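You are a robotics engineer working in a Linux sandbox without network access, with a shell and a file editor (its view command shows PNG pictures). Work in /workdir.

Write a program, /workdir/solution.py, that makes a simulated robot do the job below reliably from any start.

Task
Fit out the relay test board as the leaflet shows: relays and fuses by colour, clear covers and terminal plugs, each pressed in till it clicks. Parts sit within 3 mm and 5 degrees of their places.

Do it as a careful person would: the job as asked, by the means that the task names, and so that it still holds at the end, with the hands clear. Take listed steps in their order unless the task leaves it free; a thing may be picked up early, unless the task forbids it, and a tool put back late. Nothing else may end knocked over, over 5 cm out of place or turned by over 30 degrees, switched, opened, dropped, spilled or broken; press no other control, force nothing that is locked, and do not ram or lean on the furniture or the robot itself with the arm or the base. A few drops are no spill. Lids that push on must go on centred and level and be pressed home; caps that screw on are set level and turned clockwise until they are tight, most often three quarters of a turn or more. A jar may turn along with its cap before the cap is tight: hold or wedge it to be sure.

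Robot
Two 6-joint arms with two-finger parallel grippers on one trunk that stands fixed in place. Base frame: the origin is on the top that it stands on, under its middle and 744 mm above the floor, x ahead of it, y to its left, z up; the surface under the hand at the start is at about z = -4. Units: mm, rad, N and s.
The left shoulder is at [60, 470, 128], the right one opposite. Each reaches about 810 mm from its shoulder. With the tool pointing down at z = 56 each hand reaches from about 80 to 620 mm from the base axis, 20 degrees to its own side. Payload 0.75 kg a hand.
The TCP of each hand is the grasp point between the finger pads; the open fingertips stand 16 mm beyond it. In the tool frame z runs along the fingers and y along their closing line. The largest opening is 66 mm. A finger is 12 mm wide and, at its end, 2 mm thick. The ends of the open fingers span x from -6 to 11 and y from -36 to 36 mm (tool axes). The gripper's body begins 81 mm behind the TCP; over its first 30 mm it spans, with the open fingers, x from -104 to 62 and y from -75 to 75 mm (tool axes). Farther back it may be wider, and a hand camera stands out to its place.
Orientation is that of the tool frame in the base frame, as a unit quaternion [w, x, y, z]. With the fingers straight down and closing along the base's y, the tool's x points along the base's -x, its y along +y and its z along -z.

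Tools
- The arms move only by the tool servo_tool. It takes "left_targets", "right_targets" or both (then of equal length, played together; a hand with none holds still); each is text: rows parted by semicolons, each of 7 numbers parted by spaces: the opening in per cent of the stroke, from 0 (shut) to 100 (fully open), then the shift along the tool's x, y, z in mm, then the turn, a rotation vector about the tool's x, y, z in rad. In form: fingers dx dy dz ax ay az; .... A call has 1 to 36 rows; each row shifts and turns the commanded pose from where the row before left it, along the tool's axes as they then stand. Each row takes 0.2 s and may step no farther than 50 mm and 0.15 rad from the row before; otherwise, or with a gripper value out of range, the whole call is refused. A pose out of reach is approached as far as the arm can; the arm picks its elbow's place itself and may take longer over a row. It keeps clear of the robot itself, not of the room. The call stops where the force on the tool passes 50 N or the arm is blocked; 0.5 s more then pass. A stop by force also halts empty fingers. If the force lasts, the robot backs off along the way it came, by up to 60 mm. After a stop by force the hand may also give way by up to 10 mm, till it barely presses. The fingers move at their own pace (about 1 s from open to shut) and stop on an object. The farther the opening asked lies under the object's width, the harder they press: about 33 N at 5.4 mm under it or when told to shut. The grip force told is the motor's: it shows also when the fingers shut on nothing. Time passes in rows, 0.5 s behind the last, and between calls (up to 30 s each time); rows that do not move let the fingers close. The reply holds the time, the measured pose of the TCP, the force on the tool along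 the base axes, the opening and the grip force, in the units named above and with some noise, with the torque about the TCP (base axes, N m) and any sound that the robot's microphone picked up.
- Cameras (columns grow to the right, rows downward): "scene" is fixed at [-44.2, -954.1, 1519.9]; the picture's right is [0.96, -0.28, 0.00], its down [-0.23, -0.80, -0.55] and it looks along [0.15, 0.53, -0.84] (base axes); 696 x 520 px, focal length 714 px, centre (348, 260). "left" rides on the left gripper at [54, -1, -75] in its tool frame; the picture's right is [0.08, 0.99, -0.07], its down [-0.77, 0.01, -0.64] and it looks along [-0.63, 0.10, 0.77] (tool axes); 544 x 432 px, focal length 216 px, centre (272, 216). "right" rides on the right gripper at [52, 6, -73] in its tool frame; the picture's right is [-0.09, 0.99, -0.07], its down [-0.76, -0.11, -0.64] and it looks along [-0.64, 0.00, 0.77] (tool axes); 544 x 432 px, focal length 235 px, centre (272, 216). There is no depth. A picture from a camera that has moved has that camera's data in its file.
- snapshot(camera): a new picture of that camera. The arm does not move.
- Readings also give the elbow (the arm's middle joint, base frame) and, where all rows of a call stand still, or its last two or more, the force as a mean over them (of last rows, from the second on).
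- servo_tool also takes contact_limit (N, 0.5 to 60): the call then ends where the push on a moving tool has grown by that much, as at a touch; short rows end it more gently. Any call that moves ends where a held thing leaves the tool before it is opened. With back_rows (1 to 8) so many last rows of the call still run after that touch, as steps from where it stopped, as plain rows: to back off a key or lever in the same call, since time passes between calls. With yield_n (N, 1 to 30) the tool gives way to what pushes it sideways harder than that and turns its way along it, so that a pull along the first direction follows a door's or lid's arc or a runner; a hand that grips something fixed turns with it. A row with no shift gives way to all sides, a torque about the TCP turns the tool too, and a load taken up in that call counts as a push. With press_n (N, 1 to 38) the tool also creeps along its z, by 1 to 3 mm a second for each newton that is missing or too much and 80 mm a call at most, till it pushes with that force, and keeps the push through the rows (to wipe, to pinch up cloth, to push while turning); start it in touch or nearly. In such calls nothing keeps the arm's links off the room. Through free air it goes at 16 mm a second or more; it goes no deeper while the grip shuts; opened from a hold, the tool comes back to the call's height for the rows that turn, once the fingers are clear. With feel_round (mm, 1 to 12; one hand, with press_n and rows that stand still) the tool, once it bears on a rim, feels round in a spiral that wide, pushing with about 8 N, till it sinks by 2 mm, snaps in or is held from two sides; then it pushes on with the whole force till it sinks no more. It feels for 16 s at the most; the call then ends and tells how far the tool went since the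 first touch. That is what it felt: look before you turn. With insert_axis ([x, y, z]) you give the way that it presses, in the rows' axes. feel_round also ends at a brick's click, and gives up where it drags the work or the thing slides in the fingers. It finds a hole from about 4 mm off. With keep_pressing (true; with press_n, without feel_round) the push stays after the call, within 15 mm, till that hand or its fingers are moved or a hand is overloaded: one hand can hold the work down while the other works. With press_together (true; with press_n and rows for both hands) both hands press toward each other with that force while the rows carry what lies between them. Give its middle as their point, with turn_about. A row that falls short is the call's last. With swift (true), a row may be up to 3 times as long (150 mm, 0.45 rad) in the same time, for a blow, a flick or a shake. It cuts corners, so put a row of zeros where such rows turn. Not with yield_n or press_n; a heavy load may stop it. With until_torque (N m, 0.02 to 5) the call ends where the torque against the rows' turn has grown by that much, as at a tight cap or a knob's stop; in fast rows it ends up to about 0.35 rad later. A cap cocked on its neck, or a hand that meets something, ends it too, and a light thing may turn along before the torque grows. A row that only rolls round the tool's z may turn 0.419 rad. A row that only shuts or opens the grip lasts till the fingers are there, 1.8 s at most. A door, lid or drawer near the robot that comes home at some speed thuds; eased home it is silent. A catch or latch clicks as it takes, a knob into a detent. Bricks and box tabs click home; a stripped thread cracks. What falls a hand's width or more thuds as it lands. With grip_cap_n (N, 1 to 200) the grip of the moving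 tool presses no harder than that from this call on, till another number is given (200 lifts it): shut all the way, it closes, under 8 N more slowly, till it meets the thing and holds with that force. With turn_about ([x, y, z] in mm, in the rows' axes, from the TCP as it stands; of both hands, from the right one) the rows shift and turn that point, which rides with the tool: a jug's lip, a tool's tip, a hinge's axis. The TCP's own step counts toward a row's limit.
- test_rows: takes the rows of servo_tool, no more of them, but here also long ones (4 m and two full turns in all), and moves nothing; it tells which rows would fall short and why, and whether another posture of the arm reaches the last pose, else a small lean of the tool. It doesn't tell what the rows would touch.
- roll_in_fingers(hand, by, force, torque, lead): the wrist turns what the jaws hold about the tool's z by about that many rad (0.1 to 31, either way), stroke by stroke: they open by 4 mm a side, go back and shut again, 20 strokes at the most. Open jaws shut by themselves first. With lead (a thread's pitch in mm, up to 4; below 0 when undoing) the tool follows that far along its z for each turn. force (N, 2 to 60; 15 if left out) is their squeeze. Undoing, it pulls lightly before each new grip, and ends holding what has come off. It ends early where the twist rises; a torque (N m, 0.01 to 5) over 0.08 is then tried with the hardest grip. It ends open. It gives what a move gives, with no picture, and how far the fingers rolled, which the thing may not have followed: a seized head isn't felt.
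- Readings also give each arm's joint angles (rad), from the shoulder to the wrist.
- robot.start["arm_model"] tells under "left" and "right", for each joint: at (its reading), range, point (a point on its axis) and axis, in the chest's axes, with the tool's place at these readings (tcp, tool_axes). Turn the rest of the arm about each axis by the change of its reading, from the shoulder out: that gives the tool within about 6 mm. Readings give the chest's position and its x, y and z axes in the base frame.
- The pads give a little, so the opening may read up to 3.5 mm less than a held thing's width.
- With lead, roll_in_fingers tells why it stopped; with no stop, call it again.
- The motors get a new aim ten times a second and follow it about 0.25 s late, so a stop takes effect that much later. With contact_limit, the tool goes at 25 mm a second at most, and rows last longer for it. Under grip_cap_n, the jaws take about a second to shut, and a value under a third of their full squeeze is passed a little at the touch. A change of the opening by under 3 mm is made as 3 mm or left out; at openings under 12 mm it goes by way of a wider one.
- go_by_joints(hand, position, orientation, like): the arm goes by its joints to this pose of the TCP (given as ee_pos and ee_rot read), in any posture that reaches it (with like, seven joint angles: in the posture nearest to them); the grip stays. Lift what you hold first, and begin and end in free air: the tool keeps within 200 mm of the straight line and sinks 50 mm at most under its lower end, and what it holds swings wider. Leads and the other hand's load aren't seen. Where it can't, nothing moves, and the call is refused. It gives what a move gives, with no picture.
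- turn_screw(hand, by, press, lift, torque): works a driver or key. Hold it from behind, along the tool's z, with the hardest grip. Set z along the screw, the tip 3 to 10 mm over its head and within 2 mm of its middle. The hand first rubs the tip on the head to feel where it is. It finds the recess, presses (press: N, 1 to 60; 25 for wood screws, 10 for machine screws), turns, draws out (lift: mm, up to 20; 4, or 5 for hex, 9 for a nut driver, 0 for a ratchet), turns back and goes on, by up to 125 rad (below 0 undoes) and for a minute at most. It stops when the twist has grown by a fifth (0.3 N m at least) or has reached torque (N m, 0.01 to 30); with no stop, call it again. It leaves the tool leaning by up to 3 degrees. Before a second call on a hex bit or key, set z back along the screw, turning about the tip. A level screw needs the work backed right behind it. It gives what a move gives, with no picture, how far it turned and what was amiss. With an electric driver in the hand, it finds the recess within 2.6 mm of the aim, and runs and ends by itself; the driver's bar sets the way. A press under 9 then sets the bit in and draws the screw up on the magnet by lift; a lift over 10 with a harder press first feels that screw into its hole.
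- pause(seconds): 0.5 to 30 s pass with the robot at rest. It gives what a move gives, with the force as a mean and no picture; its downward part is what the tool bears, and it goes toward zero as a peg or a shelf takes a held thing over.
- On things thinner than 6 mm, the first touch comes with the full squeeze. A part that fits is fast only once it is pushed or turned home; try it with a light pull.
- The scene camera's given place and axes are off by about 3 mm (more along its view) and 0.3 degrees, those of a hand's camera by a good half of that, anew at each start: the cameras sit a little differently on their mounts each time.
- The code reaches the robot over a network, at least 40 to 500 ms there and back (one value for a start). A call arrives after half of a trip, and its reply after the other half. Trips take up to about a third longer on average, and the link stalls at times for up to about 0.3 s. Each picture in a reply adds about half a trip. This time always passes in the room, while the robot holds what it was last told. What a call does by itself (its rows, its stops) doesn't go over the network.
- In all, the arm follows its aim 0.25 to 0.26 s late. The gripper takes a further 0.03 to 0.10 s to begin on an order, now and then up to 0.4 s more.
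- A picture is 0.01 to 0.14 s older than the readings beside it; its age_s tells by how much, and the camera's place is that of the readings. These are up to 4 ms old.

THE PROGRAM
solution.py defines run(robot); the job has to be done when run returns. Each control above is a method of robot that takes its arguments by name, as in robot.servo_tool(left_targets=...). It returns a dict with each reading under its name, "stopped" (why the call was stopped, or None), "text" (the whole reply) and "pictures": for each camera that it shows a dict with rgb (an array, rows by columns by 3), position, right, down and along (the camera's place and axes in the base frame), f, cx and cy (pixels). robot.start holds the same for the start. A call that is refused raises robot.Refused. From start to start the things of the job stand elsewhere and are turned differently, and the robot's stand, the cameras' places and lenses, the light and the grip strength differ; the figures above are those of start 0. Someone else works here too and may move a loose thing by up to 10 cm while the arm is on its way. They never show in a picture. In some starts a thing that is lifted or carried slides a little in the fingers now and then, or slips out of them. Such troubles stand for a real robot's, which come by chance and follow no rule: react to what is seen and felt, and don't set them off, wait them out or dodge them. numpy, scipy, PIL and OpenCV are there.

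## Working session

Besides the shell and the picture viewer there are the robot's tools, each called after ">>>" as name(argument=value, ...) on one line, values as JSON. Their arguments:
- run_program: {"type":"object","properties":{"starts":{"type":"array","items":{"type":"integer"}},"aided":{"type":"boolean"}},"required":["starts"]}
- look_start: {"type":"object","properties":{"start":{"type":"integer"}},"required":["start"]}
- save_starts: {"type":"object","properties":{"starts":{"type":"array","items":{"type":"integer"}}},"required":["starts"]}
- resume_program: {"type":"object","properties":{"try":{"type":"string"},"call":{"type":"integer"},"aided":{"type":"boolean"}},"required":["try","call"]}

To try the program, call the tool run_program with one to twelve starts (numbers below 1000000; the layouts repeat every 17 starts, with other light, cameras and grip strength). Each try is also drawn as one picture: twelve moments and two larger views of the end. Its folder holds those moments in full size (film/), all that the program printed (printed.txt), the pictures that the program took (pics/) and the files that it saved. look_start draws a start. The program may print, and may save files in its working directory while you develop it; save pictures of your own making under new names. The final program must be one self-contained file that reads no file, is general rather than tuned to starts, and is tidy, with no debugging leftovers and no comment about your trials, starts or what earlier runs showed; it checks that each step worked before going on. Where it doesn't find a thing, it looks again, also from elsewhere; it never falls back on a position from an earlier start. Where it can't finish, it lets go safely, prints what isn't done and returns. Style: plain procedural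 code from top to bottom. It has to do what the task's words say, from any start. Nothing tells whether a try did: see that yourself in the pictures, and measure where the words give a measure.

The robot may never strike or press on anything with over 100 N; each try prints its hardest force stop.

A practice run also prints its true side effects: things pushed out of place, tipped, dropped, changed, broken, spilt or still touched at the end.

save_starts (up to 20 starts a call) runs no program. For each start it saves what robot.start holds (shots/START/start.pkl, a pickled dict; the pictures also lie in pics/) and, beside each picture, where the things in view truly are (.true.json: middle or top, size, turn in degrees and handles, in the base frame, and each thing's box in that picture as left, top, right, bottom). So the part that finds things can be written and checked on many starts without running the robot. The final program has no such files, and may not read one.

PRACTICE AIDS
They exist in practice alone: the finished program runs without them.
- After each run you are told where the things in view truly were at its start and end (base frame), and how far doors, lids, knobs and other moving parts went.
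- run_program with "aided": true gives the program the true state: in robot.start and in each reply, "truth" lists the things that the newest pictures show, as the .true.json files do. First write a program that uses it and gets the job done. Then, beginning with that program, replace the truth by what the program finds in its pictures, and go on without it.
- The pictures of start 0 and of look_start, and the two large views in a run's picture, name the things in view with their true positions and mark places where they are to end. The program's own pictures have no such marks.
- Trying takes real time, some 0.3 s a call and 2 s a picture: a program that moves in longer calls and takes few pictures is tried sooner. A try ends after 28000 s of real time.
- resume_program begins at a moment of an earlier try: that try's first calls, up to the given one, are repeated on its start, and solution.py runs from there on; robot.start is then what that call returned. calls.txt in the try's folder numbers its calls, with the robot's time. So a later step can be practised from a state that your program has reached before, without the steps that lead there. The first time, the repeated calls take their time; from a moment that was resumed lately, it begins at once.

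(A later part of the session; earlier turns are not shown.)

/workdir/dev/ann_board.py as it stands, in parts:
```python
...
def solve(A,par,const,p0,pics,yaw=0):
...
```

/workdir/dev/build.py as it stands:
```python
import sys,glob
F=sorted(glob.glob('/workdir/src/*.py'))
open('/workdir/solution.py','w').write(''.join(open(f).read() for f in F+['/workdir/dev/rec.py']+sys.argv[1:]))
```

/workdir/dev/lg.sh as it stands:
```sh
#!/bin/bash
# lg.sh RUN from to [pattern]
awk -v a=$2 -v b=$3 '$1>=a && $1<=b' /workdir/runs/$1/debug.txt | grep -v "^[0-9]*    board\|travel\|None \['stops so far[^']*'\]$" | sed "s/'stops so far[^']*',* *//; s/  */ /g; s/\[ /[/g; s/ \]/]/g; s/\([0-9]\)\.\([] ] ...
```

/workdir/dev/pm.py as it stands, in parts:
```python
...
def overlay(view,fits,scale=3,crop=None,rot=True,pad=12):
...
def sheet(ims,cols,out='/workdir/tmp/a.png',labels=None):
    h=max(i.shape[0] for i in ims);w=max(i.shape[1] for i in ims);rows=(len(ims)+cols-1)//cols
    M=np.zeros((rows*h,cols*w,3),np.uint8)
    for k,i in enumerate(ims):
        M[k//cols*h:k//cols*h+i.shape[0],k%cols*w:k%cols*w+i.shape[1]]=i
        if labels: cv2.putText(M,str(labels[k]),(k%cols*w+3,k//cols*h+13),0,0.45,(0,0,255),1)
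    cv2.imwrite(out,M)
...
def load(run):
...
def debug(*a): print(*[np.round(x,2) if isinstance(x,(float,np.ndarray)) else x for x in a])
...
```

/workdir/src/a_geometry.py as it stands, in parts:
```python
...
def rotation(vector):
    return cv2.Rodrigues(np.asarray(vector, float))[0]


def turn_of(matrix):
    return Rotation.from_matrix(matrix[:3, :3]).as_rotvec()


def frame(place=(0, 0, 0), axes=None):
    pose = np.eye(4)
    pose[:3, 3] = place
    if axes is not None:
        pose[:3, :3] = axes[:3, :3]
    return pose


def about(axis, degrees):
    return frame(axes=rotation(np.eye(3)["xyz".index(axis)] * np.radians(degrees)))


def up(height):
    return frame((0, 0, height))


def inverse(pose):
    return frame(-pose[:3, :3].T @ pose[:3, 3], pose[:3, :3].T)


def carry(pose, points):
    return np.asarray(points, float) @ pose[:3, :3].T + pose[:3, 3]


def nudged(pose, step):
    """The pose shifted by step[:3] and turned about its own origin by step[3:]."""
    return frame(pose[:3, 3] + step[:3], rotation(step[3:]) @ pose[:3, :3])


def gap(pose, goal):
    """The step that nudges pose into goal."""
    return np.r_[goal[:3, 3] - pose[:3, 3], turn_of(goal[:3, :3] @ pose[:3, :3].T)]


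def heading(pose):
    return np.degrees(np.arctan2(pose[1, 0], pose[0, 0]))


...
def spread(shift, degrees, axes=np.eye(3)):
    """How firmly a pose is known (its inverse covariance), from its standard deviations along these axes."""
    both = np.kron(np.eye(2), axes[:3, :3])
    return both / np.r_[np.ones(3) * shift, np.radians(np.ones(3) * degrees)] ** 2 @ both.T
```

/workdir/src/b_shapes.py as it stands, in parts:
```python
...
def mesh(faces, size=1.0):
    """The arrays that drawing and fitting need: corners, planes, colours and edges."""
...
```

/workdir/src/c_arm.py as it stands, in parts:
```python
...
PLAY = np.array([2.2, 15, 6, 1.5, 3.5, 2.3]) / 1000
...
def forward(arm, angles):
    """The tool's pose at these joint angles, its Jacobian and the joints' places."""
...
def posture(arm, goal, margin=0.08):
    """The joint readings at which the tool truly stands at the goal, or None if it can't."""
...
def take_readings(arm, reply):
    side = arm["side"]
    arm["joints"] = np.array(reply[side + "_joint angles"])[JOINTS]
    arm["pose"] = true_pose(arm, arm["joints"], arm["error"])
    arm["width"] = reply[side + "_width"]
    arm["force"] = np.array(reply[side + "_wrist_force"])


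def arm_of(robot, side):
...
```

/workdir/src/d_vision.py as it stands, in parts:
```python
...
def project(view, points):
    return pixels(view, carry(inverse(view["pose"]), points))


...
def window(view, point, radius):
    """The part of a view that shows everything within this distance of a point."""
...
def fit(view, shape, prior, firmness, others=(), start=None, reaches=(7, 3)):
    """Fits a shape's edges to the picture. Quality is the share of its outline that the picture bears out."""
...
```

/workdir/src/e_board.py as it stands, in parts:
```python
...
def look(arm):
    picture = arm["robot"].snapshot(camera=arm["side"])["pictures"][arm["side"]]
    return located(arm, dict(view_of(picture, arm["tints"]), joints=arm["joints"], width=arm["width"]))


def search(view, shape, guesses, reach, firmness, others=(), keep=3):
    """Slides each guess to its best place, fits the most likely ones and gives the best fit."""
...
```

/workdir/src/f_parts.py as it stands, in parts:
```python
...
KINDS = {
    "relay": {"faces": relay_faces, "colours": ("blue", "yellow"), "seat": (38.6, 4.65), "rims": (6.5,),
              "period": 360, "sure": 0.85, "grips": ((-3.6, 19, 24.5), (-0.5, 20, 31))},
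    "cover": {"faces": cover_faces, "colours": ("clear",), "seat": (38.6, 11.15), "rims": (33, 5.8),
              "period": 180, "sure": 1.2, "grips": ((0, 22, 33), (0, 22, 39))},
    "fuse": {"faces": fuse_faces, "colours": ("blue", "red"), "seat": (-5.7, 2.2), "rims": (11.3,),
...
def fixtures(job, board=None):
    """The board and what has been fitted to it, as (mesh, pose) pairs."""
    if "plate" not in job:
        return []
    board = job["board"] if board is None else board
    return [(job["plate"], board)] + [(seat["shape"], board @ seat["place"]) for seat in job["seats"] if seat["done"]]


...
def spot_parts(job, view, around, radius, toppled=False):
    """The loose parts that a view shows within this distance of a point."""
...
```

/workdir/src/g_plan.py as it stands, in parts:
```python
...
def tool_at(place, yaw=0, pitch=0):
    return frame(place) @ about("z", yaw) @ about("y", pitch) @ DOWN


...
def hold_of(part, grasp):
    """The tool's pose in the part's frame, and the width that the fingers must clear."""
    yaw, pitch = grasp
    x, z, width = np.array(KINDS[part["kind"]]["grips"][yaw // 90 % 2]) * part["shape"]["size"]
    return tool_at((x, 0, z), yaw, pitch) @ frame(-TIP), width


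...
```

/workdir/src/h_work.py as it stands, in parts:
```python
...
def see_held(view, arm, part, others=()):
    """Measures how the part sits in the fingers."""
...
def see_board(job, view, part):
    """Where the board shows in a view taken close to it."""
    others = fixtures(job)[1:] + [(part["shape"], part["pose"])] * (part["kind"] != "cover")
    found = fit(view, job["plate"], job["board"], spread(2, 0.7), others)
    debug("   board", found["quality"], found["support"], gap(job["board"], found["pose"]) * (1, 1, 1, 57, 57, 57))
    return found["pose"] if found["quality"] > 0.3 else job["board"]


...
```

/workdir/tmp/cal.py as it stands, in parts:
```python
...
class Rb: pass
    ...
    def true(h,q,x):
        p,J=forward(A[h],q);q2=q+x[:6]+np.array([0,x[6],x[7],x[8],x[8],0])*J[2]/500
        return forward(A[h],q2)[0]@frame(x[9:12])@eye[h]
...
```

>>> resume_program(try="013_start2", call=155, aided=true)

```text
start 2: the program ran to its end; ended at 685 s after 101 calls; force stops 0; side effects: rb cover2 is still touched; picture: runs/014_start2/film.png
truly, at the start (base frame, mm): blue relay middle [329.0, 369.0, 19.0], turned 166.0 degrees; yellow relay middle [320.0, 314.0, 19.0], turned 35.0 degrees; yellow relay middle [284.0, 256.0, 19.0], turned 10.0 degrees; blue relay middle [272.0, 209.0, 19.0], turned 156.0 degrees; relay cover middle [410.0, 368.0, 19.0], turned 100.0 degrees; relay cover middle [369.0, 312.0, 19.0], turned -81.0 degrees; relay cover middle [375.0, 253.0, 19.0], turned 98.0 degrees; relay cover middle [366.0, 185.0, 19.0], turned -60.0 degrees; red fuse middle [189.0, -188.0, 16.0], turned -73.0 degrees; red fuse middle [203.0, -236.0, 16.0], turned -73.0 degrees; blue fuse middle [174.0, -140.0, 16.0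], turned -73.0 degrees; red fuse middle [218.0, -283.0, 16.0], turned -73.0 degrees; terminal plug middle [89.0, -167.0, 13.0], turned -73.0 degrees; terminal plug middle [104.0, -214.0, 13.0], turned -73.0 degrees; terminal plug middle [140.0, -263.0, 12.0], turned -82.0 degrees; terminal plug middle [154.0, -302.0, 12.0], turned -66.0 degrees
truly, at the end (base frame, mm): blue relay middle [329.0, 369.0, 19.0], turned 166.0 degrees; yellow relay middle [299.0, 41.0, 37.0], turned -99.0 degrees; yellow relay middle [290.0, -8.0, 37.0], turned -100.0 degrees; blue relay middle [272.0, 209.0, 19.0], turned 156.0 degrees; relay cover middle [410.0, 368.0, 19.0], turned 100.0 degrees; relay cover middle [291.0, -8.0, 102.0], turned -99.0 degrees; relay cover middle [375.0, 253.0, 19.0], turned 98.0 degrees; relay cover middle [366.0, 185.0, 19.0], turned -60.0 degrees; red fuse middle [189.0, -188.0, 16.0], turned -73.0 degrees; red fuse middle [203.0, -236.0, 16.0], turned -73.0 degrees; blue fuse middle [174.0, -140.0, 16.0], turned -73.0 degrees; red fuse middle [218.0, -283.0, 16.0], turned -73.0 degrees; terminal plug middle [89.0, -167.0, 13.0], turned -73.0 degrees; terminal plug middle [104.0, -214.0, 13.0], turned -73.0 degrees; terminal plug middle [140.0, -263.0, 12.0], turned -82.0 degrees; terminal plug middle [154.0, -302.0, 12.0], turned -66.0 degrees
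True
3 0 False [-0.53  0.33  0.48 -0.01 -0.    0.  ]
3 180 False [ 0.83 -0.28  0.46 -0.02 -0.01 -0.  ]
2 180 True [-0.12  0.53  1.47  0.01  0.01 -0.  ]
2 0 True [-0.04 -0.19  2.1  -0.01 -0.    0.  ]
1 0 True [-0.32 -0.01  0.96 -0.02 -0.01  0.  ]
1 180 True [ 0.13  0.63  3.02  0.    0.   -0.  ]
2 0 False [-0.27  0.33  1.57 -0.02 -0.    0.  ]
3 0 False [ 0.22  0.13  1.69 -0.01 -0.01 -0.  ]
```

```bash
cd /workdir
dev/lg.sh 013_start1 162 200; echo; dev/lg.sh 013_start4 940 977; echo;  dev/lg.sh 013_start4 168 215 | cut -c1-140
```

```text
162 check 0.4 [0 0.4 0.8 0.3 1 1] T:rel 298 -2 35 y-4 t0
162 === fill yellow relay 2 T:rel 259 349 15 y38 t0
164 plan 9.31 ('left', (0, 0)) (0.0, 36.7) (9.3, 29.7) seat 1
167 near 29.38 0.23 0.74 [0.1 -1.2 -0.9] [-1.3 0.3 -1.6] [0.2 -0.1 4.2] T:rel 259 349 15 y38 t0
169 near 0 0.1 0.28 [2.8 1.2 2.6] [1 2 1.5] [-2.6 4.3 26.8] T:rel 267 351 16 y37 t36
172 === fill yellow relay 2 T:rel 266 350 16 y33 t31
174 plan 55.77 ('left', (0, -45)) (21.3, 29.7) (5.0, 36.7) [200.3 235.4 -2.6] 65
176 ! None ["left hand out of reach, approached as far as the arm can: row 3 (row 3: the arm would meet the robot's body; short by 8.0 mm and 0.0 rad)"]
179 === fill yellow relay 2 T:rel 266 350 16 y33 t31
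181 plan 42.17 ('left', (0, -45)) (7.7, 32.7) (5.0, 36.7) [200.3 235.4 -2.6] 2
183 ! None ["left hand out of reach, approached as far as the arm can: row 4 (row 4: the arm would meet the robot's body; short by 3.0 mm and 0.0 rad)"]
186 === fill yellow relay 2 T:rel 266 350 16 y33 t31
188 plan 39.66 ('left', (0, -45)) (5.2, 36.7) (5.0, 36.7) [200.3 235.4 -2.6] 2
191 near 22.7 0.18 0.74 [-3 5.2 -3.8] [2.9 0.7 5.6] [-1 -1.9 3.5] T:rel 266 350 16 y33 t31
193 near 0 0.15 0.68 [-2.8 5.3 -3.7] [3.1 -1 3.5] [0.3 -0.2 3.3] T:rel 266 350 16 y33 t31
195 near 0 0.12 0.67 [0.6 1.9 -0.8] [1.2 -3.6 2.4] [0.8 -4.5 -4.6] T:rel 266 350 16 y33 t31
197 near 0 0.12 0.63 [0.2 1.5 2.4] [1.5 -2.4 -2.9] [-1.1 -0.5 3.7] T:rel 266 350 16 y33 t31
198 grip 20.2 23.73
200 held 0.17 [-2 0.4 -1.8 0.6 11.7 -0.3] T:rel 263 343 81 y19 t23

940 holes -0.48 -0.07 -0.38
940 plan 0.01 ('right', (0, 0)) (0.0, 36.8) (0.0, 36.8) seat 1
943 near 19.57 0.59 1.3 [1.7 1.3 -0.9] [-3.1 0.2 -0.1] [0.5 1 4.9] T:plu 183 -357 8 y-9 t4
944 ! None ["right hand out of reach, approached as far as the arm can: row 2 (row 2: the arm would meet the robot's body; short by 4.0 mm and 0.0 rad)"]
947 === fill green plug 2 T:plu 183 -357 8 y-9 t4
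949 holes -0.37 -0.07 -0.3
949 plan 0.02 ('right', (0, 0)) (0.0, 36.8) (0.0, 36.8) seat 1
952 near 19.85 0.58 1.29 [1.5 1.3 -0.5] [-1.8 -1.5 -0.5] [0.3 0.9 5] T:plu 183 -357 8 y-9 t4
953 ! None ["right hand out of reach, approached as far as the arm can: row 3 (row 3: the arm would meet the robot's body; short by 6.0 mm and 0.017 rad)"]
956 === fill green plug 2 T:plu 218 -250 8 y-15 t5
958 holes 0.41 -0.35 -0.32
958 plan 74.61 ('right', (180, -135)) (4.9, 36.8) (10.9, 36.8) [113.9 -121.1 0.4] 193
962 near 16.06 0.56 1.07 [-0.7 1.8 0.9] [1.3 -2.8 -2.2] [-0.1 2.2 4.3] T:plu 218 -250 8 y-15 t5
964 near 0 0.59 1.1 [-0.5 0.7 0.1] [1.6 -2.2 -1.2] [-0.5 2 2.9] T:plu 218 -250 8 y-15 t5
966 near 0 0.57 1.08 [0.4 -0.1 -0.3] [0.3 -1.9 -1.3] [0.8 -6.4 1.3] T:plu 218 -250 8 y-15 t5
968 near 0 0.59 1.12 [1.5 -0.6 -1.6] [-0.9 0.3 3.3] [-0.2 0.3 -6.4] T:plu 218 -250 8 y-15 t5
969 grip 23.0 23.83
971 held 0.62 [-2.6 -0.4 4.8 -0.1 -5.1 0.3] T:plu 218 -247 71 y-15 t5
977 === fill green plug 2 T:fus 229 -52 28 y-6 t1

168 grip 20.7 24.33
170 held 0.45 [0.1 0 -1.7 0.3 -0.4 0.6] T:rel 187 184 78 y-2 t0
173 gauge [-0.5 -0.2 8.7 0.3 0.4 -0.2] q 0.41 held [0 -0.1 0.5 0.4 0 1] F [7.5 -19.3 -0.5] False T:rel 272 -56 43 y-5 t1
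175 gauge [-0.4 -1.2 6.1 0 0.3 0.1] q 0.43 held [0 0 0.5 0.4 0 0.9] F [7.1 -17.9 4.1] False T:rel 272 -57 40 y-5 t1
178 gauge [0.9 -1.7 7.6 -0.7 2 -0.2] q 0.41 held [0.9 0 0.1 0.3 2.2 0.9] F [-1.6 3.3 -1.3] False T:rel 274 -58 41 y-5 t1
181 gauge [-1.2 -3.3 6.8 -0.5 -0.1 -1.2] q 0.42 held [0.8 0 -0.3 0.1 2.2 1.9] F [2.2 -5.7 -0.4] False T:rel 271 -59 41 y-6 t1
183 gauge [-0.3 -1.2 11.1 -0.1 -0.1 -0.1] q 0.43 held [0.9 0 -0.5 0.2 2.2 1.6] F [1.3 -4.2 -3.4] False T:rel 272 -57 45 y-5 t1
185 gauge [-0.4 -1.7 5.4 0.1 1.2 0.1] q 0.41 held [1.3 0.1 -0.6 0 3.3 1.4] F [1.6 -5.7 12.4] False T:rel 272 -58 39 y-5 t0
187 gauge [-0.4 -0.6 7.4 0.3 0.1 0.1] q 0.41 held [1.3 0.1 -0.6 0 3.4 1.3] F [4.9 -12.4 -2.7] False T:rel 272 -57 41 y-5 t1
190 gauge [1.1 -2.7 6.4 -0.9 1.2 -0.3] q 0.41 held [1.8 0.1 -0.7 0 4.8 1.6] F [3.7 -11.2 1.4] False T:rel 274 -59 40 y-6 t1
193 gauge [-0.2 -1.9 7 -0.7 -0.3 -1.4] q 0.41 held [1.6 0 -1.3 0.1 4.8 3] F [1.7 -2.2 -1.2] False T:rel 272 -58 41 y-7 t1
196 gauge [-0.3 -1.7 5.4 0 1.3 0.3] q 0.4 held [2.1 0.2 -1.7 -0.4 5.8 3] F [2.3 -5.6 11.1] False T:rel 272 -58 39 y-5 t1
198 gauge [-2.1 0.9 11 0.9 6.4 -2.2] q 0.41 held [2.2 0.1 -1.7 -0.3 5.9 3] F [-6.3 14.8 -2.4] False T:rel 273 -56 44 y-8 t6
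200 gauge [-0.3 0.6 7.3 -0.2 -2.1 -0.5] q 0.41 held [1.3 0.1 -1.6 -0.2 3.6 3.2] F [7.7 -17.5 0.4] False T:rel 271 -55 41 y-6 t3
203 gauge [-0.3 -1.8 5.2 -0.3 0.9 0] q 0.42 held [1.5 0.1 -1.6 -0.2 4.1 3.3] F [1.3 -6.3 10.6] False T:rel 272 -58 39 y-5 t0
206 gauge [-0.3 -1.8 5.5 -0.5 -0.4 -0.1] q 0.41 held [1.5 0.1 -1.7 -0.2 4.1 3.3] F [2.8 -6.2 0.4] False T:rel 272 -58 39 y-5 t1
209 gauge [-0.2 -1.8 5.2 -0.3 1.1 0] q 0.41 held [1.7 0.1 -1.7 -0.3 4.9 3.3] F [-3.4 5.3 4.7] False T:rel 272 -58 39 y-5 t0
212 gauge [-0.2 -1.3 6.8 -0.3 1.4 -0.7] q 0.39 held [2.4 0.1 -2.6 -0.4 6.6 4.3] F [-1.6 4.1 -2] False T:rel 273 -57 41 y-6 t1
214 gauge [-0.2 -1.2 7.4 0 -0.2 0] q 0.39 held [2.4 0.1 -2.7 -0.4 6.4 4.4] F [7 -15.7 -0.2] False T:rel 272 -57 41 y-5 t1
```

```bash
cd /workdir && python - <<'E'
exec(open('dev/pm.py').read())
for n in range(20):
    T=json.load(open('shots/%d/pics/000_scene.true.json'%n))['things']
    print(n,[[int(v) for v in t['centre'][:2]] for t in T if 'cover' in t['name']],[(t['name'][0],int(t['centre'][1])) for t in T if t['name'].endswith('relay')])
E
```

```text
0 [[323, 383], [324, 318], [351, 267], [351, 213]] [('b', 337), ('y', 386), ('y', 262), ('b', 209)]
1 [[348, 389], [320, 332], [300, 283], [318, 218]] [('b', 404), ('y', 349), ('y', 282), ('b', 235)]
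2 [[410, 368], [369, 312], [375, 253], [366, 185]] [('b', 369), ('y', 314), ('y', 256), ('b', 209)]
3 [[411, 407], [381, 359], [371, 305], [372, 246]] [('b', 277), ('y', 437), ('y', 382), ('b', 326)]
4 [[275, 346], [281, 285], [279, 226], [278, 171]] [('b', 287), ('y', 184), ('y', 238), ('b', 359)]
5 [[304, -218], [309, -271], [295, -324], [275, -387]] [('b', -205), ('y', -263), ('y', -372), ('b', -316)]
6 [[453, 359], [458, 295], [444, 238], [430, 190]] [('b', 322), ('y', 358), ('y', 265), ('b', 219)]
7 [[218, -419], [220, -351], [237, -307], [224, -248]] [('b', -428), ('y', -376), ('y', -252), ('b', -309)]
8 [[328, 350], [326, 289], [333, 231], [340, 173]] [('b', 224), ('y', 292), ('y', 144), ('b', 337)]
9 [[348, 373], [353, 319], [338, 264], [371, 205]] [('b', 204), ('y', 375), ('y', 263), ('b', 310)]
10 [[287, 320], [288, 265], [319, 204], [311, 152]] [('b', 247), ('y', 207), ('y', 296), ('b', 144)]
11 [[279, 314], [285, 256], [292, 198], [298, 139]] [('b', 241), ('y', 308), ('y', 136), ('b', 180)]
12 [[340, 387], [360, 333], [353, 281], [374, 221]] [('b', 386), ('y', 329), ('y', 216), ('b', 270)]
13 [[194, 346], [211, 290], [214, 233], [229, 180]] [('b', 316), ('y', 252), ('y', 200), ('b', 145)]
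14 [[185, 242], [225, 190], [274, 135]] [('b', 258), ('y', 208), ('y', 151), ('b', 85)]
15 [[335, -441], [345, -392], [356, -338], [347, -274]] [('b', -382), ('y', -328), ('y', -268), ('b', -446)]
16 [[224, 359], [232, 301], [245, 249], [275, 193]] [('b', 163), ('y', 220), ('y', 286), ('b', 342)]
17 [[323, 383], [324, 318], [351, 267], [351, 213]] [('b', 337), ('y', 386), ('y', 262), ('b', 209)]
18 [[348, 389], [320, 332], [300, 283], [318, 218]] [('b', 404), ('y', 349), ('y', 282), ('b', 235)]
19 [[410, 368], [369, 312], [375, 253], [366, 185]] [('b', 369), ('y', 314), ('y', 256), ('b', 209)]
```

```bash
cd /workdir && cat >> dev/pm.py <<'E'
def TRUTH(pose): return ''
class Log:
    """a full run: L.job (after setup), L.view(k) for log index k, L.truth(k) = [(kind,colour,pose,tilt)]"""
    def __init__(s,run):
        s.L=pickle.load(open('/workdir/runs/%s/log.pkl'%run,'rb'));s.job=pickle.load(open('/workdir/runs/%s/job.pkl'%run,'rb'))
        s.snaps=[k for k,(t,r) in enumerate(s.L) if t=='snap'];j=s.job
        j['shapes']={(k,c):mesh(f['faces'](c),j['size']) for k,f in KINDS.items() for c in f['colours']}
        for seat in j['seats']: seat['shape']=j['shapes'][seat['kind'],seat['colour']]
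        s.lines=[l.rstrip() for l in open('/workdir/runs/%s/debug.txt'%run)]
    def at(s,word): return [int(l.split()[0]) for l in s.lines if l.split()[1]==word]
    def view(s,k):
        r=dict(s.L[k][1]);side=r['args']['camera'];arm=s.arm=s.job['arms'][side];p=r['pictures'][side]
        r['pictures']={side:dict(p,rgb=cv2.imdecode(np.frombuffer(p['rgb'],np.uint8),1))}
        take_readings(arm,next(q for t,q in s.L[k::-1] if 'left_width' in q));arm['robot']=NS(snapshot=lambda camera:r)
        return look(arm)
    def truth(s,k):
        return [(t['name'].split()[-1],t['name'].split()[0],frame([*t['centre'][:2],t['centre'][2]-t['size'][2]/2],about('z',t['yaw']+90)),t['tilt']) for t in s.L[k][1].get('truth',[]) if t['name'].split()[-1] in KINDS]
E
python - <<'E'
exec(open('/workdir/dev/pm.py').read())
ims=[];lab=[]
for run,ks in (('013_start1',(46,164,167)),('013_start2',(46,)),('013_start4',(79,103))):
    L=Log(run);job=L.job
    for k in ks:
        v=L.view(k);c=L.arm['pose'][:3,3]
        P=spot_parts(job,v,c,85)
        for kind,col,pose,t in L.truth(k):
            if kind=='relay' and np.linalg.norm((pose[:3,3]-c)[:2])<70:
                near=[p for p in P if np.linalg.norm((p['pose']-pose)[:2,3])<25]
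                print(run,k,col,int(heading(pose)),[(p['kind'],p['colour'],int(heading(p['pose'])),round(p['score'],2)) for p in near])
                w=window(v,pose[:3,3]+(0,0,20),55);f=search(w,job['shapes'][kind,col],[pose],10,spread((6,6,3),(2,2,12)))
                print('    true fit',round(f['quality'],2),round(f['score'],2))
                ims+=[overlay(w,[dict(f,edges={**f['edges'],'outward':f['edges']['outward'][:0]})],3,(90,90)),overlay(w,[f],3,(90,90))];lab+=['%s %d'%(run[-2:],k),'']
sheet(ims,6,labels=lab)
E
```

```text
013_start1 46 blue -139 [('relay', 'yellow', -138, np.float64(1.26))]
    true fit 0.56 1.25
013_start1 164 blue -139 [('relay', 'yellow', -138, np.float64(0.95)), ('relay', 'blue', -138, np.float64(1.03))]
    true fit 0.41 1.02
013_start1 164 yellow 38 [('relay', 'yellow', 16, np.float64(0.88))]
    true fit 0.5 0.99
013_start1 167 blue -139 [('relay', 'yellow', -138, np.float64(0.86)), ('relay', 'blue', -138, np.float64(0.91))]
    true fit 0.21 0.65
013_start1 167 yellow 38 [('relay', 'yellow', 39, np.float64(0.99))]
    true fit 0.42 1.11
013_start2 46 blue -114 [('relay', 'yellow', -113, np.float64(1.19))]
    true fit 0.53 1.18
013_start4 79 blue -123 []
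    true fit 0.6 1.32
013_start4 79 yellow -20 []
    true fit 0.57 1.12
013_start4 103 yellow -1 []
    true fit 0.53 1.04
013_start4 103 yellow -20 [('relay', 'yellow', -19, np.float64(1.21))]
    true fit 0.51 1.2
```

View /workdir/tmp/a.png

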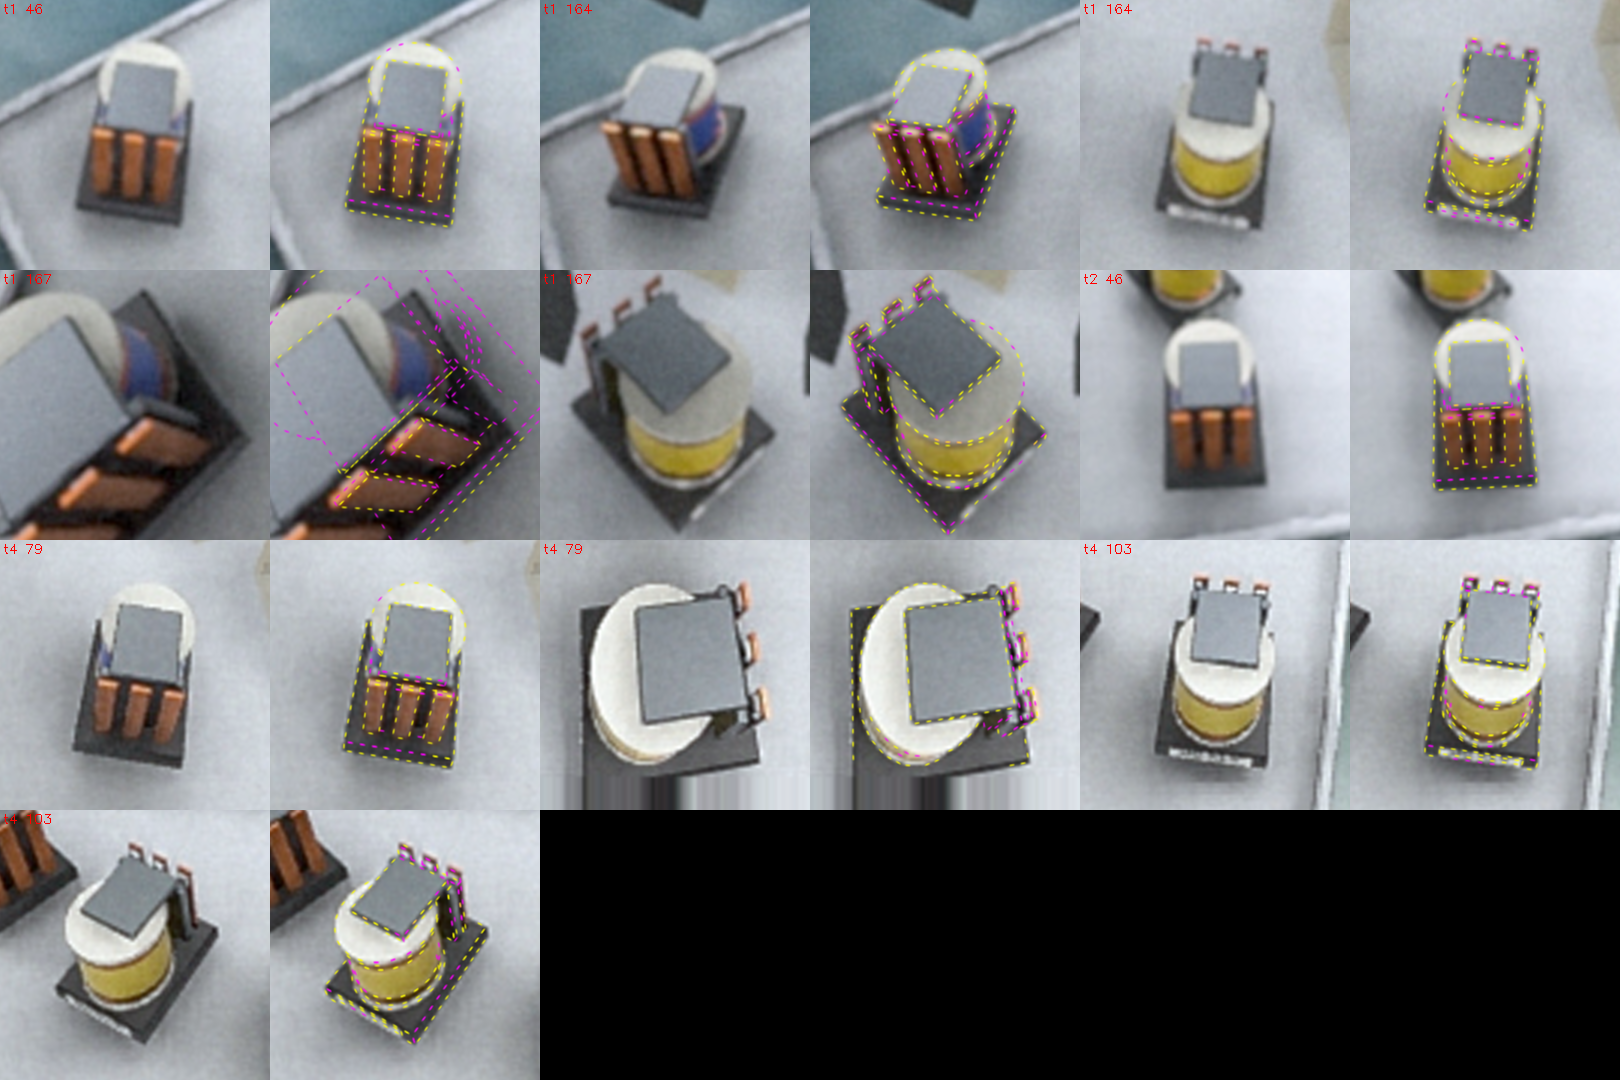

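```bash
cd /workdir && cat >> dev/pm.py <<'E'
def crop(v,point,r=32,px=200):
    c=project(v,np.array(point));h=r*v['f']/carry(inverse(v['pose']),point)[2];s=px/2/h
    im=cv2.warpAffine(v['rgb'],np.array([[s,0,px/2-s*c[0]],[0,s,px/2-s*c[1]]]),(px,px),flags=cv2.INTER_CUBIC)
    return np.clip(np.clip(im[::-1,::-1,::-1],0,1.2)**0.8*215,0,255).astype(np.uint8)
E
python - <<'E'
exec(open('/workdir/dev/pm.py').read())
ims=[];lab=[]
for run,kind0,ks in (('013_start1','cover',(267,270,279,450,453,455,462,547,555)),('013_start4','cover',(415,418,427)),('013_start4','plug',(958,971,979,991,1000,1008,1017,1027)),('013_start2','plug',(497,505,521,529))):
    L=Log(run);job=L.job
    for k in ks:
        k=min(L.snaps,key=lambda s:abs(s-k));v=L.view(k);c=L.arm['pose'][:3,3]
        T=sorted([t for t in L.L[k][1]['truth'] if t['name'].endswith(kind0)],key=lambda t:np.linalg.norm((t['centre']-c)[:2]))
        if not T: continue
        t=T[0];ims.append(crop(v,np.array(t['centre']),38 if kind0=='cover' else 28,220));lab.append('%s %d t%d'%(run[-1:],k,t['tilt']))
sheet(ims,6,labels=lab)
E
```

```text
(no output)
```

View /workdir/tmp/a.png

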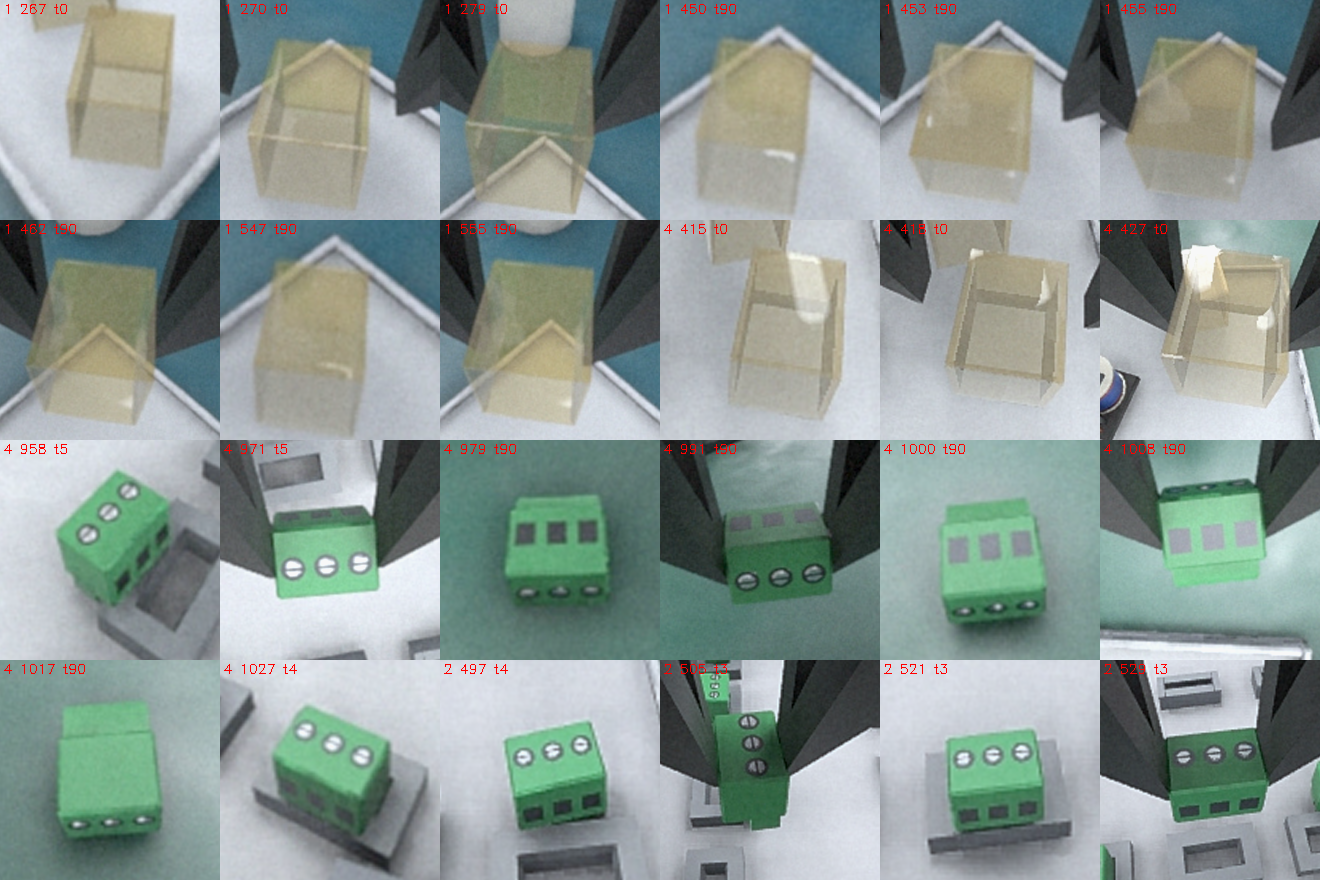

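```bash
cd /workdir && cat > tmp/c.py <<'E'
exec(open('/workdir/dev/pm.py').read())
ims=[];lab=[]
L=Log('013_start2');job=L.job
for kind,col,ks,sn in (('plug','green',(529,532,536,542),13),('fuse','blue',(397,400,406,409),10),('fuse','red',(455,458,460,463),9)):
    part={'kind':kind,'colour':col,'shape':job['shapes'][kind,col],'clarity':0.4}
    part['gripped']=part['held']=inverse(hold_of(part,(0,0))[0])
    for k in ks:
        v=L.view(k);arm=L.arm;part['pose']=arm['pose']@part['held']
        b=see_board(job,v,part) if k!=ks[0] else job['board']
        see_held(v,arm,part,fixtures(job,b))
        print(k,gap(part['gripped'],part['held'])*(1,1,1,57,57,57),part['clarity'])
        f=fit(v,part['shape'],part['pose'],spread(.01,.01),fixtures(job,b),reaches=(3,))
        C=np.linalg.inv(f['information']+spread((30,.5,30),(1,50,1.5),arm['pose']));R=np.kron(np.eye(2),arm['pose'][:3,:3]);print('   sd',np.sqrt(np.diag(R.T@C@R))*(1,1,1,57,57,57))
        ims.append(overlay(v,[f],4,(85,80)));lab.append(k)
sheet(ims,4,labels=lab)
E
python tmp/c.py | grep -v board
```

```text
529 [-0.37 -0.05  1.95 -0.4   3.38 -0.  ] 0.568905045029115
   sd [0.24 0.23 0.36 0.63 0.52 0.51]
532 [-0.04  0.03  1.43 -0.47  3.53 -0.16] 0.45688104904867216
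   sd [0.26 0.23 0.37 0.63 0.57 0.52]
536 [-0.24 -0.    1.68 -0.48  3.4  -0.2 ] 0.44760652651489014
   sd [0.38 0.24 0.41 0.65 0.75 0.55]
542 [ 0.19  0.04  1.34 -0.54  4.44  0.14] 0.5025793406481902
   sd [0.32 0.24 0.38 0.64 0.63 0.53]
397 [-0.41 -0.17 -1.15  0.17  0.1   0.02] 0.5217966046041774
   sd [0.25 0.27 0.44 0.59 0.45 0.52]
400 [ 0.66 -0.16 -0.47  0.09  4.66  0.08] 0.39115002970977253
   sd [0.28 0.26 0.46 0.6  0.52 0.55]
406 [-0.44 -0.04 -1.19 -0.07 -0.39  0.27] 0.37372193892741185
   sd [0.28 0.28 0.48 0.6  0.47 0.53]
409 [-3.87 -0.03 -1.31 -0.15 -6.53  0.18] 0.40880126794662547
   sd [1.13 0.34 0.5  0.66 1.94 0.58]
455 [-0.86 -0.09 -0.95 -0.18 -0.33  0.07] 0.4259944668536161
   sd [0.27 0.29 0.49 0.62 0.47 0.55]
458 [-0.42 -0.07 -0.86 -0.2   0.58 -0.27] 0.38921500602644404
   sd [0.27 0.26 0.48 0.59 0.47 0.55]
460 [-0.47 -0.06 -1.11 -0.21  0.23 -0.04] 0.40558913890502973
   sd [0.27 0.28 0.48 0.62 0.47 0.55]
463 [-3.07 -0.12 -1.46 -0.15 -4.74  0.23] 0.3470052864640833
   sd [1.02 0.32 0.52 0.65 1.74 0.59]
```

View /workdir/tmp/a.png

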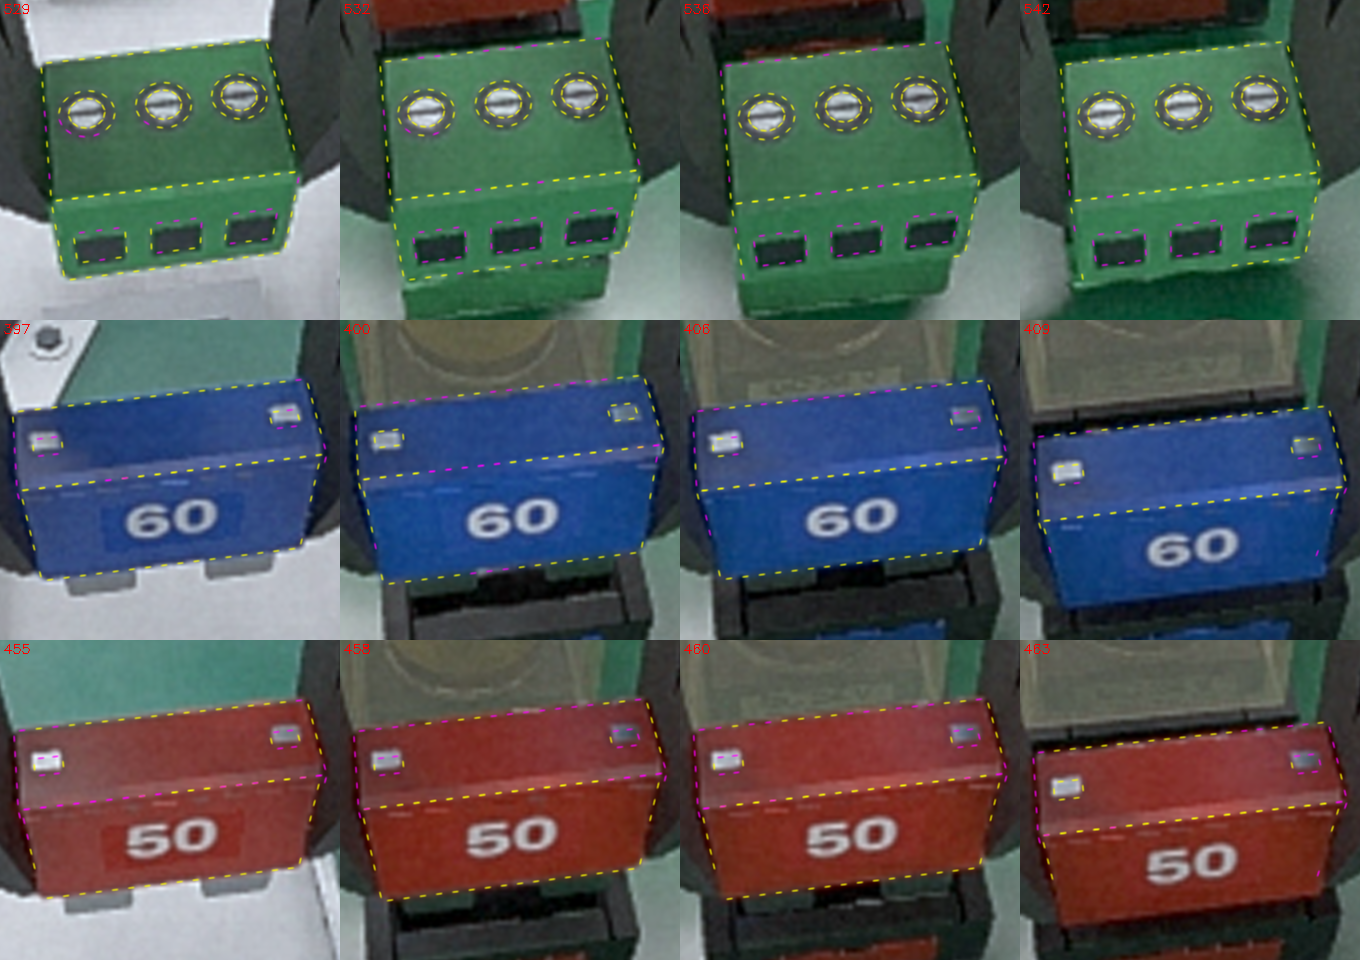

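```bash
cd /workdir && cat > tmp/e6.py <<'E'
def main(robot):
    arm=arm_of(robot,'right');out=[]
    def rows(poses):
        R=[];c=forward(arm,arm['aim'])[0]
        for p in poses:
            s=inverse(c)@p;c=p;R.append(' '.join('%.4f'%v for v in np.r_[60,s[:3,3],turn_of(s)]))
        return '; '.join(R)
    t=time.time()
    for k,(x,y,yaw,pitch) in enumerate([(183,-357,-9,0),(183,-357,90,0),(183,-357,-90,0),(183,-357,171,0),(183,-357,-9,-22),(183,-357,-9,22),(250,-250,0,0),(700,0,0,0),(120,-100,0,0),(60,-200,0,0)]):
        p=tool_at((x,y,28),yaw,pitch);r=robot.test_rows(right_targets=rows([up(62)@p,p]))
        print(x,y,yaw,pitch,posture(arm,p) is not None,r['text'][:330],list(r) if k==0 else '',round(time.time()-t,1))
E
python dev/build.py tmp/e6.py
```

```text
(no output)
```

>>> run_program(starts=[4], aided=true)

```text
start 4: the program ran to its end; ended at 3 s after 10 calls; force stops 0; side effects: none; picture: runs/015_start4/film.png
truly, at the start (base frame, mm): blue relay middle [216.0, 287.0, 14.0], turned 146.0 degrees; yellow relay middle [186.0, 184.0, 14.0], turned -91.0 degrees; yellow relay middle [192.0, 238.0, 14.0], turned -110.0 degrees; blue relay middle [201.0, 359.0, 14.0], turned -102.0 degrees; relay cover middle [275.0, 346.0, 14.0], turned 2.0 degrees; relay cover middle [281.0, 285.0, 14.0], turned 159.0 degrees; relay cover middle [279.0, 226.0, 14.0], turned 178.0 degrees; relay cover middle [278.0, 171.0, 14.0], turned 162.0 degrees; red fuse middle [295.0, -265.0, 11.0], turned -99.0 degrees; red fuse middle [286.0, -319.0, 11.0], turned -99.0 degrees; blue fuse middle [303.0, -212.0, 11.0], turned -99.0 degrees; red fuse middle [278.0, -372.0, 11.0], turned -99.0 degrees; terminal plug middle [209.0,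 -197.0, 8.0], turned -99.0 degrees; terminal plug middle [220.0, -250.0, 8.0], turned -105.0 degrees; terminal plug middle [192.0, -304.0, 8.0], turned -99.0 degrees; terminal plug middle [183.0, -357.0, 8.0], turned -99.0 degrees
truly, at the end (base frame, mm): blue relay middle [216.0, 287.0, 14.0], turned 146.0 degrees; yellow relay middle [186.0, 184.0, 14.0], turned -91.0 degrees; yellow relay middle [192.0, 238.0, 14.0], turned -110.0 degrees; blue relay middle [201.0, 359.0, 14.0], turned -102.0 degrees; relay cover middle [275.0, 346.0, 14.0], turned 2.0 degrees; relay cover middle [281.0, 285.0, 14.0], turned 159.0 degrees; relay cover middle [279.0, 226.0, 14.0], turned 178.0 degrees; relay cover middle [278.0, 171.0, 14.0], turned 162.0 degrees; red fuse middle [295.0, -265.0, 11.0], turned -99.0 degrees; red fuse middle [286.0, -319.0, 11.0], turned -99.0 degrees; blue fuse middle [303.0, -212.0, 11.0], turned -99.0 degrees; red fuse middle [278.0, -372.0, 11.0], turned -99.0 degrees; terminal plug middle [209.0, -197.0, 8.0], turned -99.0 degrees; terminal plug middle [220.0, -250.0, 8.0], turned -105.0 degrees; terminal plug middle [192.0, -304.0, 8.0], turned -99.0 degrees; terminal plug middle [183.0, -357.0, 8.0], turned -99.0 degrees
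183 -357 -9 0 True right hand would fall short: row 2 (row 2: the arm would meet the robot's body; short by 25.0 mm and 0.0 rad; no clear posture reaches the last pose from here; it does with the tool turned by [-0.262, 0.035, 0.0] rad about the base axes) ['stopped', 'text', 'right hand would fall short', 'truth', 'pictures'] 0.2
183 -357 90 0 True right hand would fall short: row 2 (row 2: the arm would meet the robot's body; short by 14.0 mm and 0.0 rad; no clear posture reaches the last pose from here; it does with the tool turned by [-0.192, -0.192, 0.0] rad about the base axes)  0.4
183 -357 -90 0 True right hand would fall short: row 2 (row 2: the arm would meet the robot's body; short by 14.0 mm and 0.0 rad; no clear posture reaches the last pose from here; it does with the tool turned by [0.0, 0.262, 0.0] rad about the base axes)  0.6
183 -357 171 0 True right hand would fall short: row 2 (row 2: the arm would meet the robot's body; short by 28.0 mm and 0.0 rad; no clear posture reaches the last pose from here; it does with the tool turned by [-0.262, 0.035, 0.0] rad about the base axes)  0.8
183 -357 -9 -22 True right hand would fall short: row 2 (row 2: the arm would meet the robot's body; short by 44.0 mm and 0.0 rad; no clear posture reaches the last pose from here; it does with the tool turned by [-0.471, 0.087, -0.209] rad about the base axes)  1.0
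183 -357 -9 22 True every row is in reach  1.2
250 -250 0 0 True every row is in reach  1.4
700 0 0 0 False right hand would fall short: row 1, 2 (row 1: the arm is stretched; short by 310.0 mm and 0.017 rad; no clear posture reaches the last pose from here)  1.6
120 -100 0 0 True every row is in reach  1.8
60 -200 0 0 True every row is in reach  2.0
```

```bash
cd /workdir && cat > tmp/d.py <<'E'
exec(open('/workdir/dev/pm.py').read())
def ik(arm,goal,q):
    q=q.copy()
    for _ in range(6):
        p,J,_=forward(arm,q);s=np.linalg.solve(J,gap(p,goal));q+=s
        if abs(s).max()<1e-5: break
    return q
for run in sys.argv[1:]:
    L=pickle.load(open('/workdir/runs/%s/log.pkl'%run,'rb'));rb=NS(start=L[0][1])
    for side in('left','right'):
        arm=arm_of(rb,side);q=arm['joints'];cmd=forward(arm,q)[0];c=q.copy();D=[];cmd0=cmd;st=np.zeros(6)
        for t,r in L[1:]:
            if t!='servo_tool' or side+'_targets' not in r['args']: continue
            if r['stopped'] or 'out of reach' in r['text']: break
            for row in r['args'][side+'_targets'].split(';'):
                v=np.array(row.split(),float);cmd=cmd@frame(v[1:4],rotation(v[4:]));n=ik(arm,cmd,c);st=np.clip(st+n-c,-1.3*PLAY,1.3*PLAY);c=n
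            take_readings(arm,r);p,J,_=forward(arm,arm['joints'])
            if arm['pose'][2,3]>70:
                # effect of an initial command offset (6 unknowns) on the joints
                A=np.array([np.linalg.solve(J,gap(cmd,nudged(cmd0,e)@inverse(cmd0)@cmd)) for e in np.diag([1,1,1,.001,.001,.001])]).T
                D.append((arm['joints']-c,st/(1.3*PLAY),J[2]/500,A))
        E,S,G,A=[np.array(x) for x in zip(*D)];E*=1000;A*=1000
        rows=[];y=[];jj=[]
        for j in range(6):
            for i in np.flatnonzero(abs(S[:,j])>0.99):
                x=np.zeros(30);x[:6]=A[i,j];x[6+4*j:10+4*j]=[1,-S[i,j],G[i,j],-S[i,j]*abs(G[i,j])];rows.append(x);y.append(E[i,j]);jj.append(j)
        X=np.array(rows);y=np.array(y);b=np.linalg.solve(X.T@X+0.05*np.eye(30),X.T@y);res=y-X@b
        print(run,side,len(D),'init',b[:6])
        for j in range(6): print('   J%d off,play,sag,play*lever'%(j+1),b[6+4*j:10+4*j],'rms %.1f'%res[np.array(jj)==j].std(),'lever',G[:,j].min().round(2),G[:,j].max().round(2))
E
python tmp/d.py 013_start4 013_start2
```

```text
013_start4 left 169 init [  5.02   5.59   6.06 -15.37  -9.93  20.83]
   J1 off,play,sag,play*lever [20.28  2.05  0.    0.  ] rms 3.3 lever -0.0 -0.0
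   J2 off,play,sag,play*lever [ -1.29  -0.09 -25.59  14.84] rms 5.3 lever -1.21 -0.3
   J3 off,play,sag,play*lever [  4.     1.63 -12.13   9.06] rms 7.9 lever -0.67 -0.44
   J4 off,play,sag,play*lever [ -2.97   2.16 -18.33   7.95] rms 3.1 lever -0.15 0.11
   J5 off,play,sag,play*lever [-6.2   3.5  -9.11 11.13] rms 6.7 lever -0.08 0.11
   J6 off,play,sag,play*lever [ 0.21  3.37  0.03 -0.01] rms 5.0 lever -0.0 0.0
013_start4 right 64 init [ -5.63   1.87   7.82  13.69 -13.5   10.47]
   J1 off,play,sag,play*lever [-12.07   2.09   0.     0.  ] rms 3.2 lever 0.0 0.0
   J2 off,play,sag,play*lever [ -2.41   2.07 -25.88  12.06] rms 3.0 lever -1.36 -0.29
   J3 off,play,sag,play*lever [ 12.33  16.24  13.35 -14.34] rms 4.9 lever -0.83 -0.49
   J4 off,play,sag,play*lever [ -0.11   1.56 -29.75  11.1 ] rms 2.9 lever -0.2 0.09
   J5 off,play,sag,play*lever [ -0.43   4.46 -20.09 -14.77] rms 3.9 lever -0.24 0.11
   J6 off,play,sag,play*lever [-0.98  2.42 -0.05  0.02] rms 4.3 lever -0.0 0.0
013_start2 left 78 init [ -0.04   0.76   6.26 -15.75  -8.42   3.62]
   J1 off,play,sag,play*lever [3.86 1.61 0.   0.  ] rms 2.0 lever -0.0 -0.0
   J2 off,play,sag,play*lever [ -1.89   2.34 -23.62  12.82] rms 2.9 lever -1.15 -0.33
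   J3 off,play,sag,play*lever [ 9.23 11.42  4.86 -7.03] rms 4.0 lever -0.67 -0.47
   J4 off,play,sag,play*lever [ -2.63   2.3  -26.23   3.45] rms 2.0 lever -0.16 0.09
   J5 off,play,sag,play*lever [  0.52   2.21 -27.52  12.23] rms 3.7 lever -0.1 0.1
   J6 off,play,sag,play*lever [-0.15  3.06  0.   -0.  ] rms 4.0 lever -0.0 0.0
013_start2 right 62 init [ -2.12   3.29   8.96  16.38 -13.75   2.75]
   J1 off,play,sag,play*lever [-8.45  1.64  0.    0.  ] rms 4.1 lever 0.0 0.0
   J2 off,play,sag,play*lever [ -3.81   0.48 -23.92  14.85] rms 4.0 lever -1.2 -0.33
   J3 off,play,sag,play*lever [  8.5   14.72   1.19 -14.65] rms 6.3 lever -0.69 -0.49
   J4 off,play,sag,play*lever [ -0.89   2.18 -24.14  10.27] rms 2.8 lever -0.15 0.09
   J5 off,play,sag,play*lever [ -1.1    2.5  -19.21  -5.11] rms 4.4 lever -0.09 0.11
   J6 off,play,sag,play*lever [-1.62  1.82  0.    0.  ] rms 5.3 lever -0.0 0.0
```

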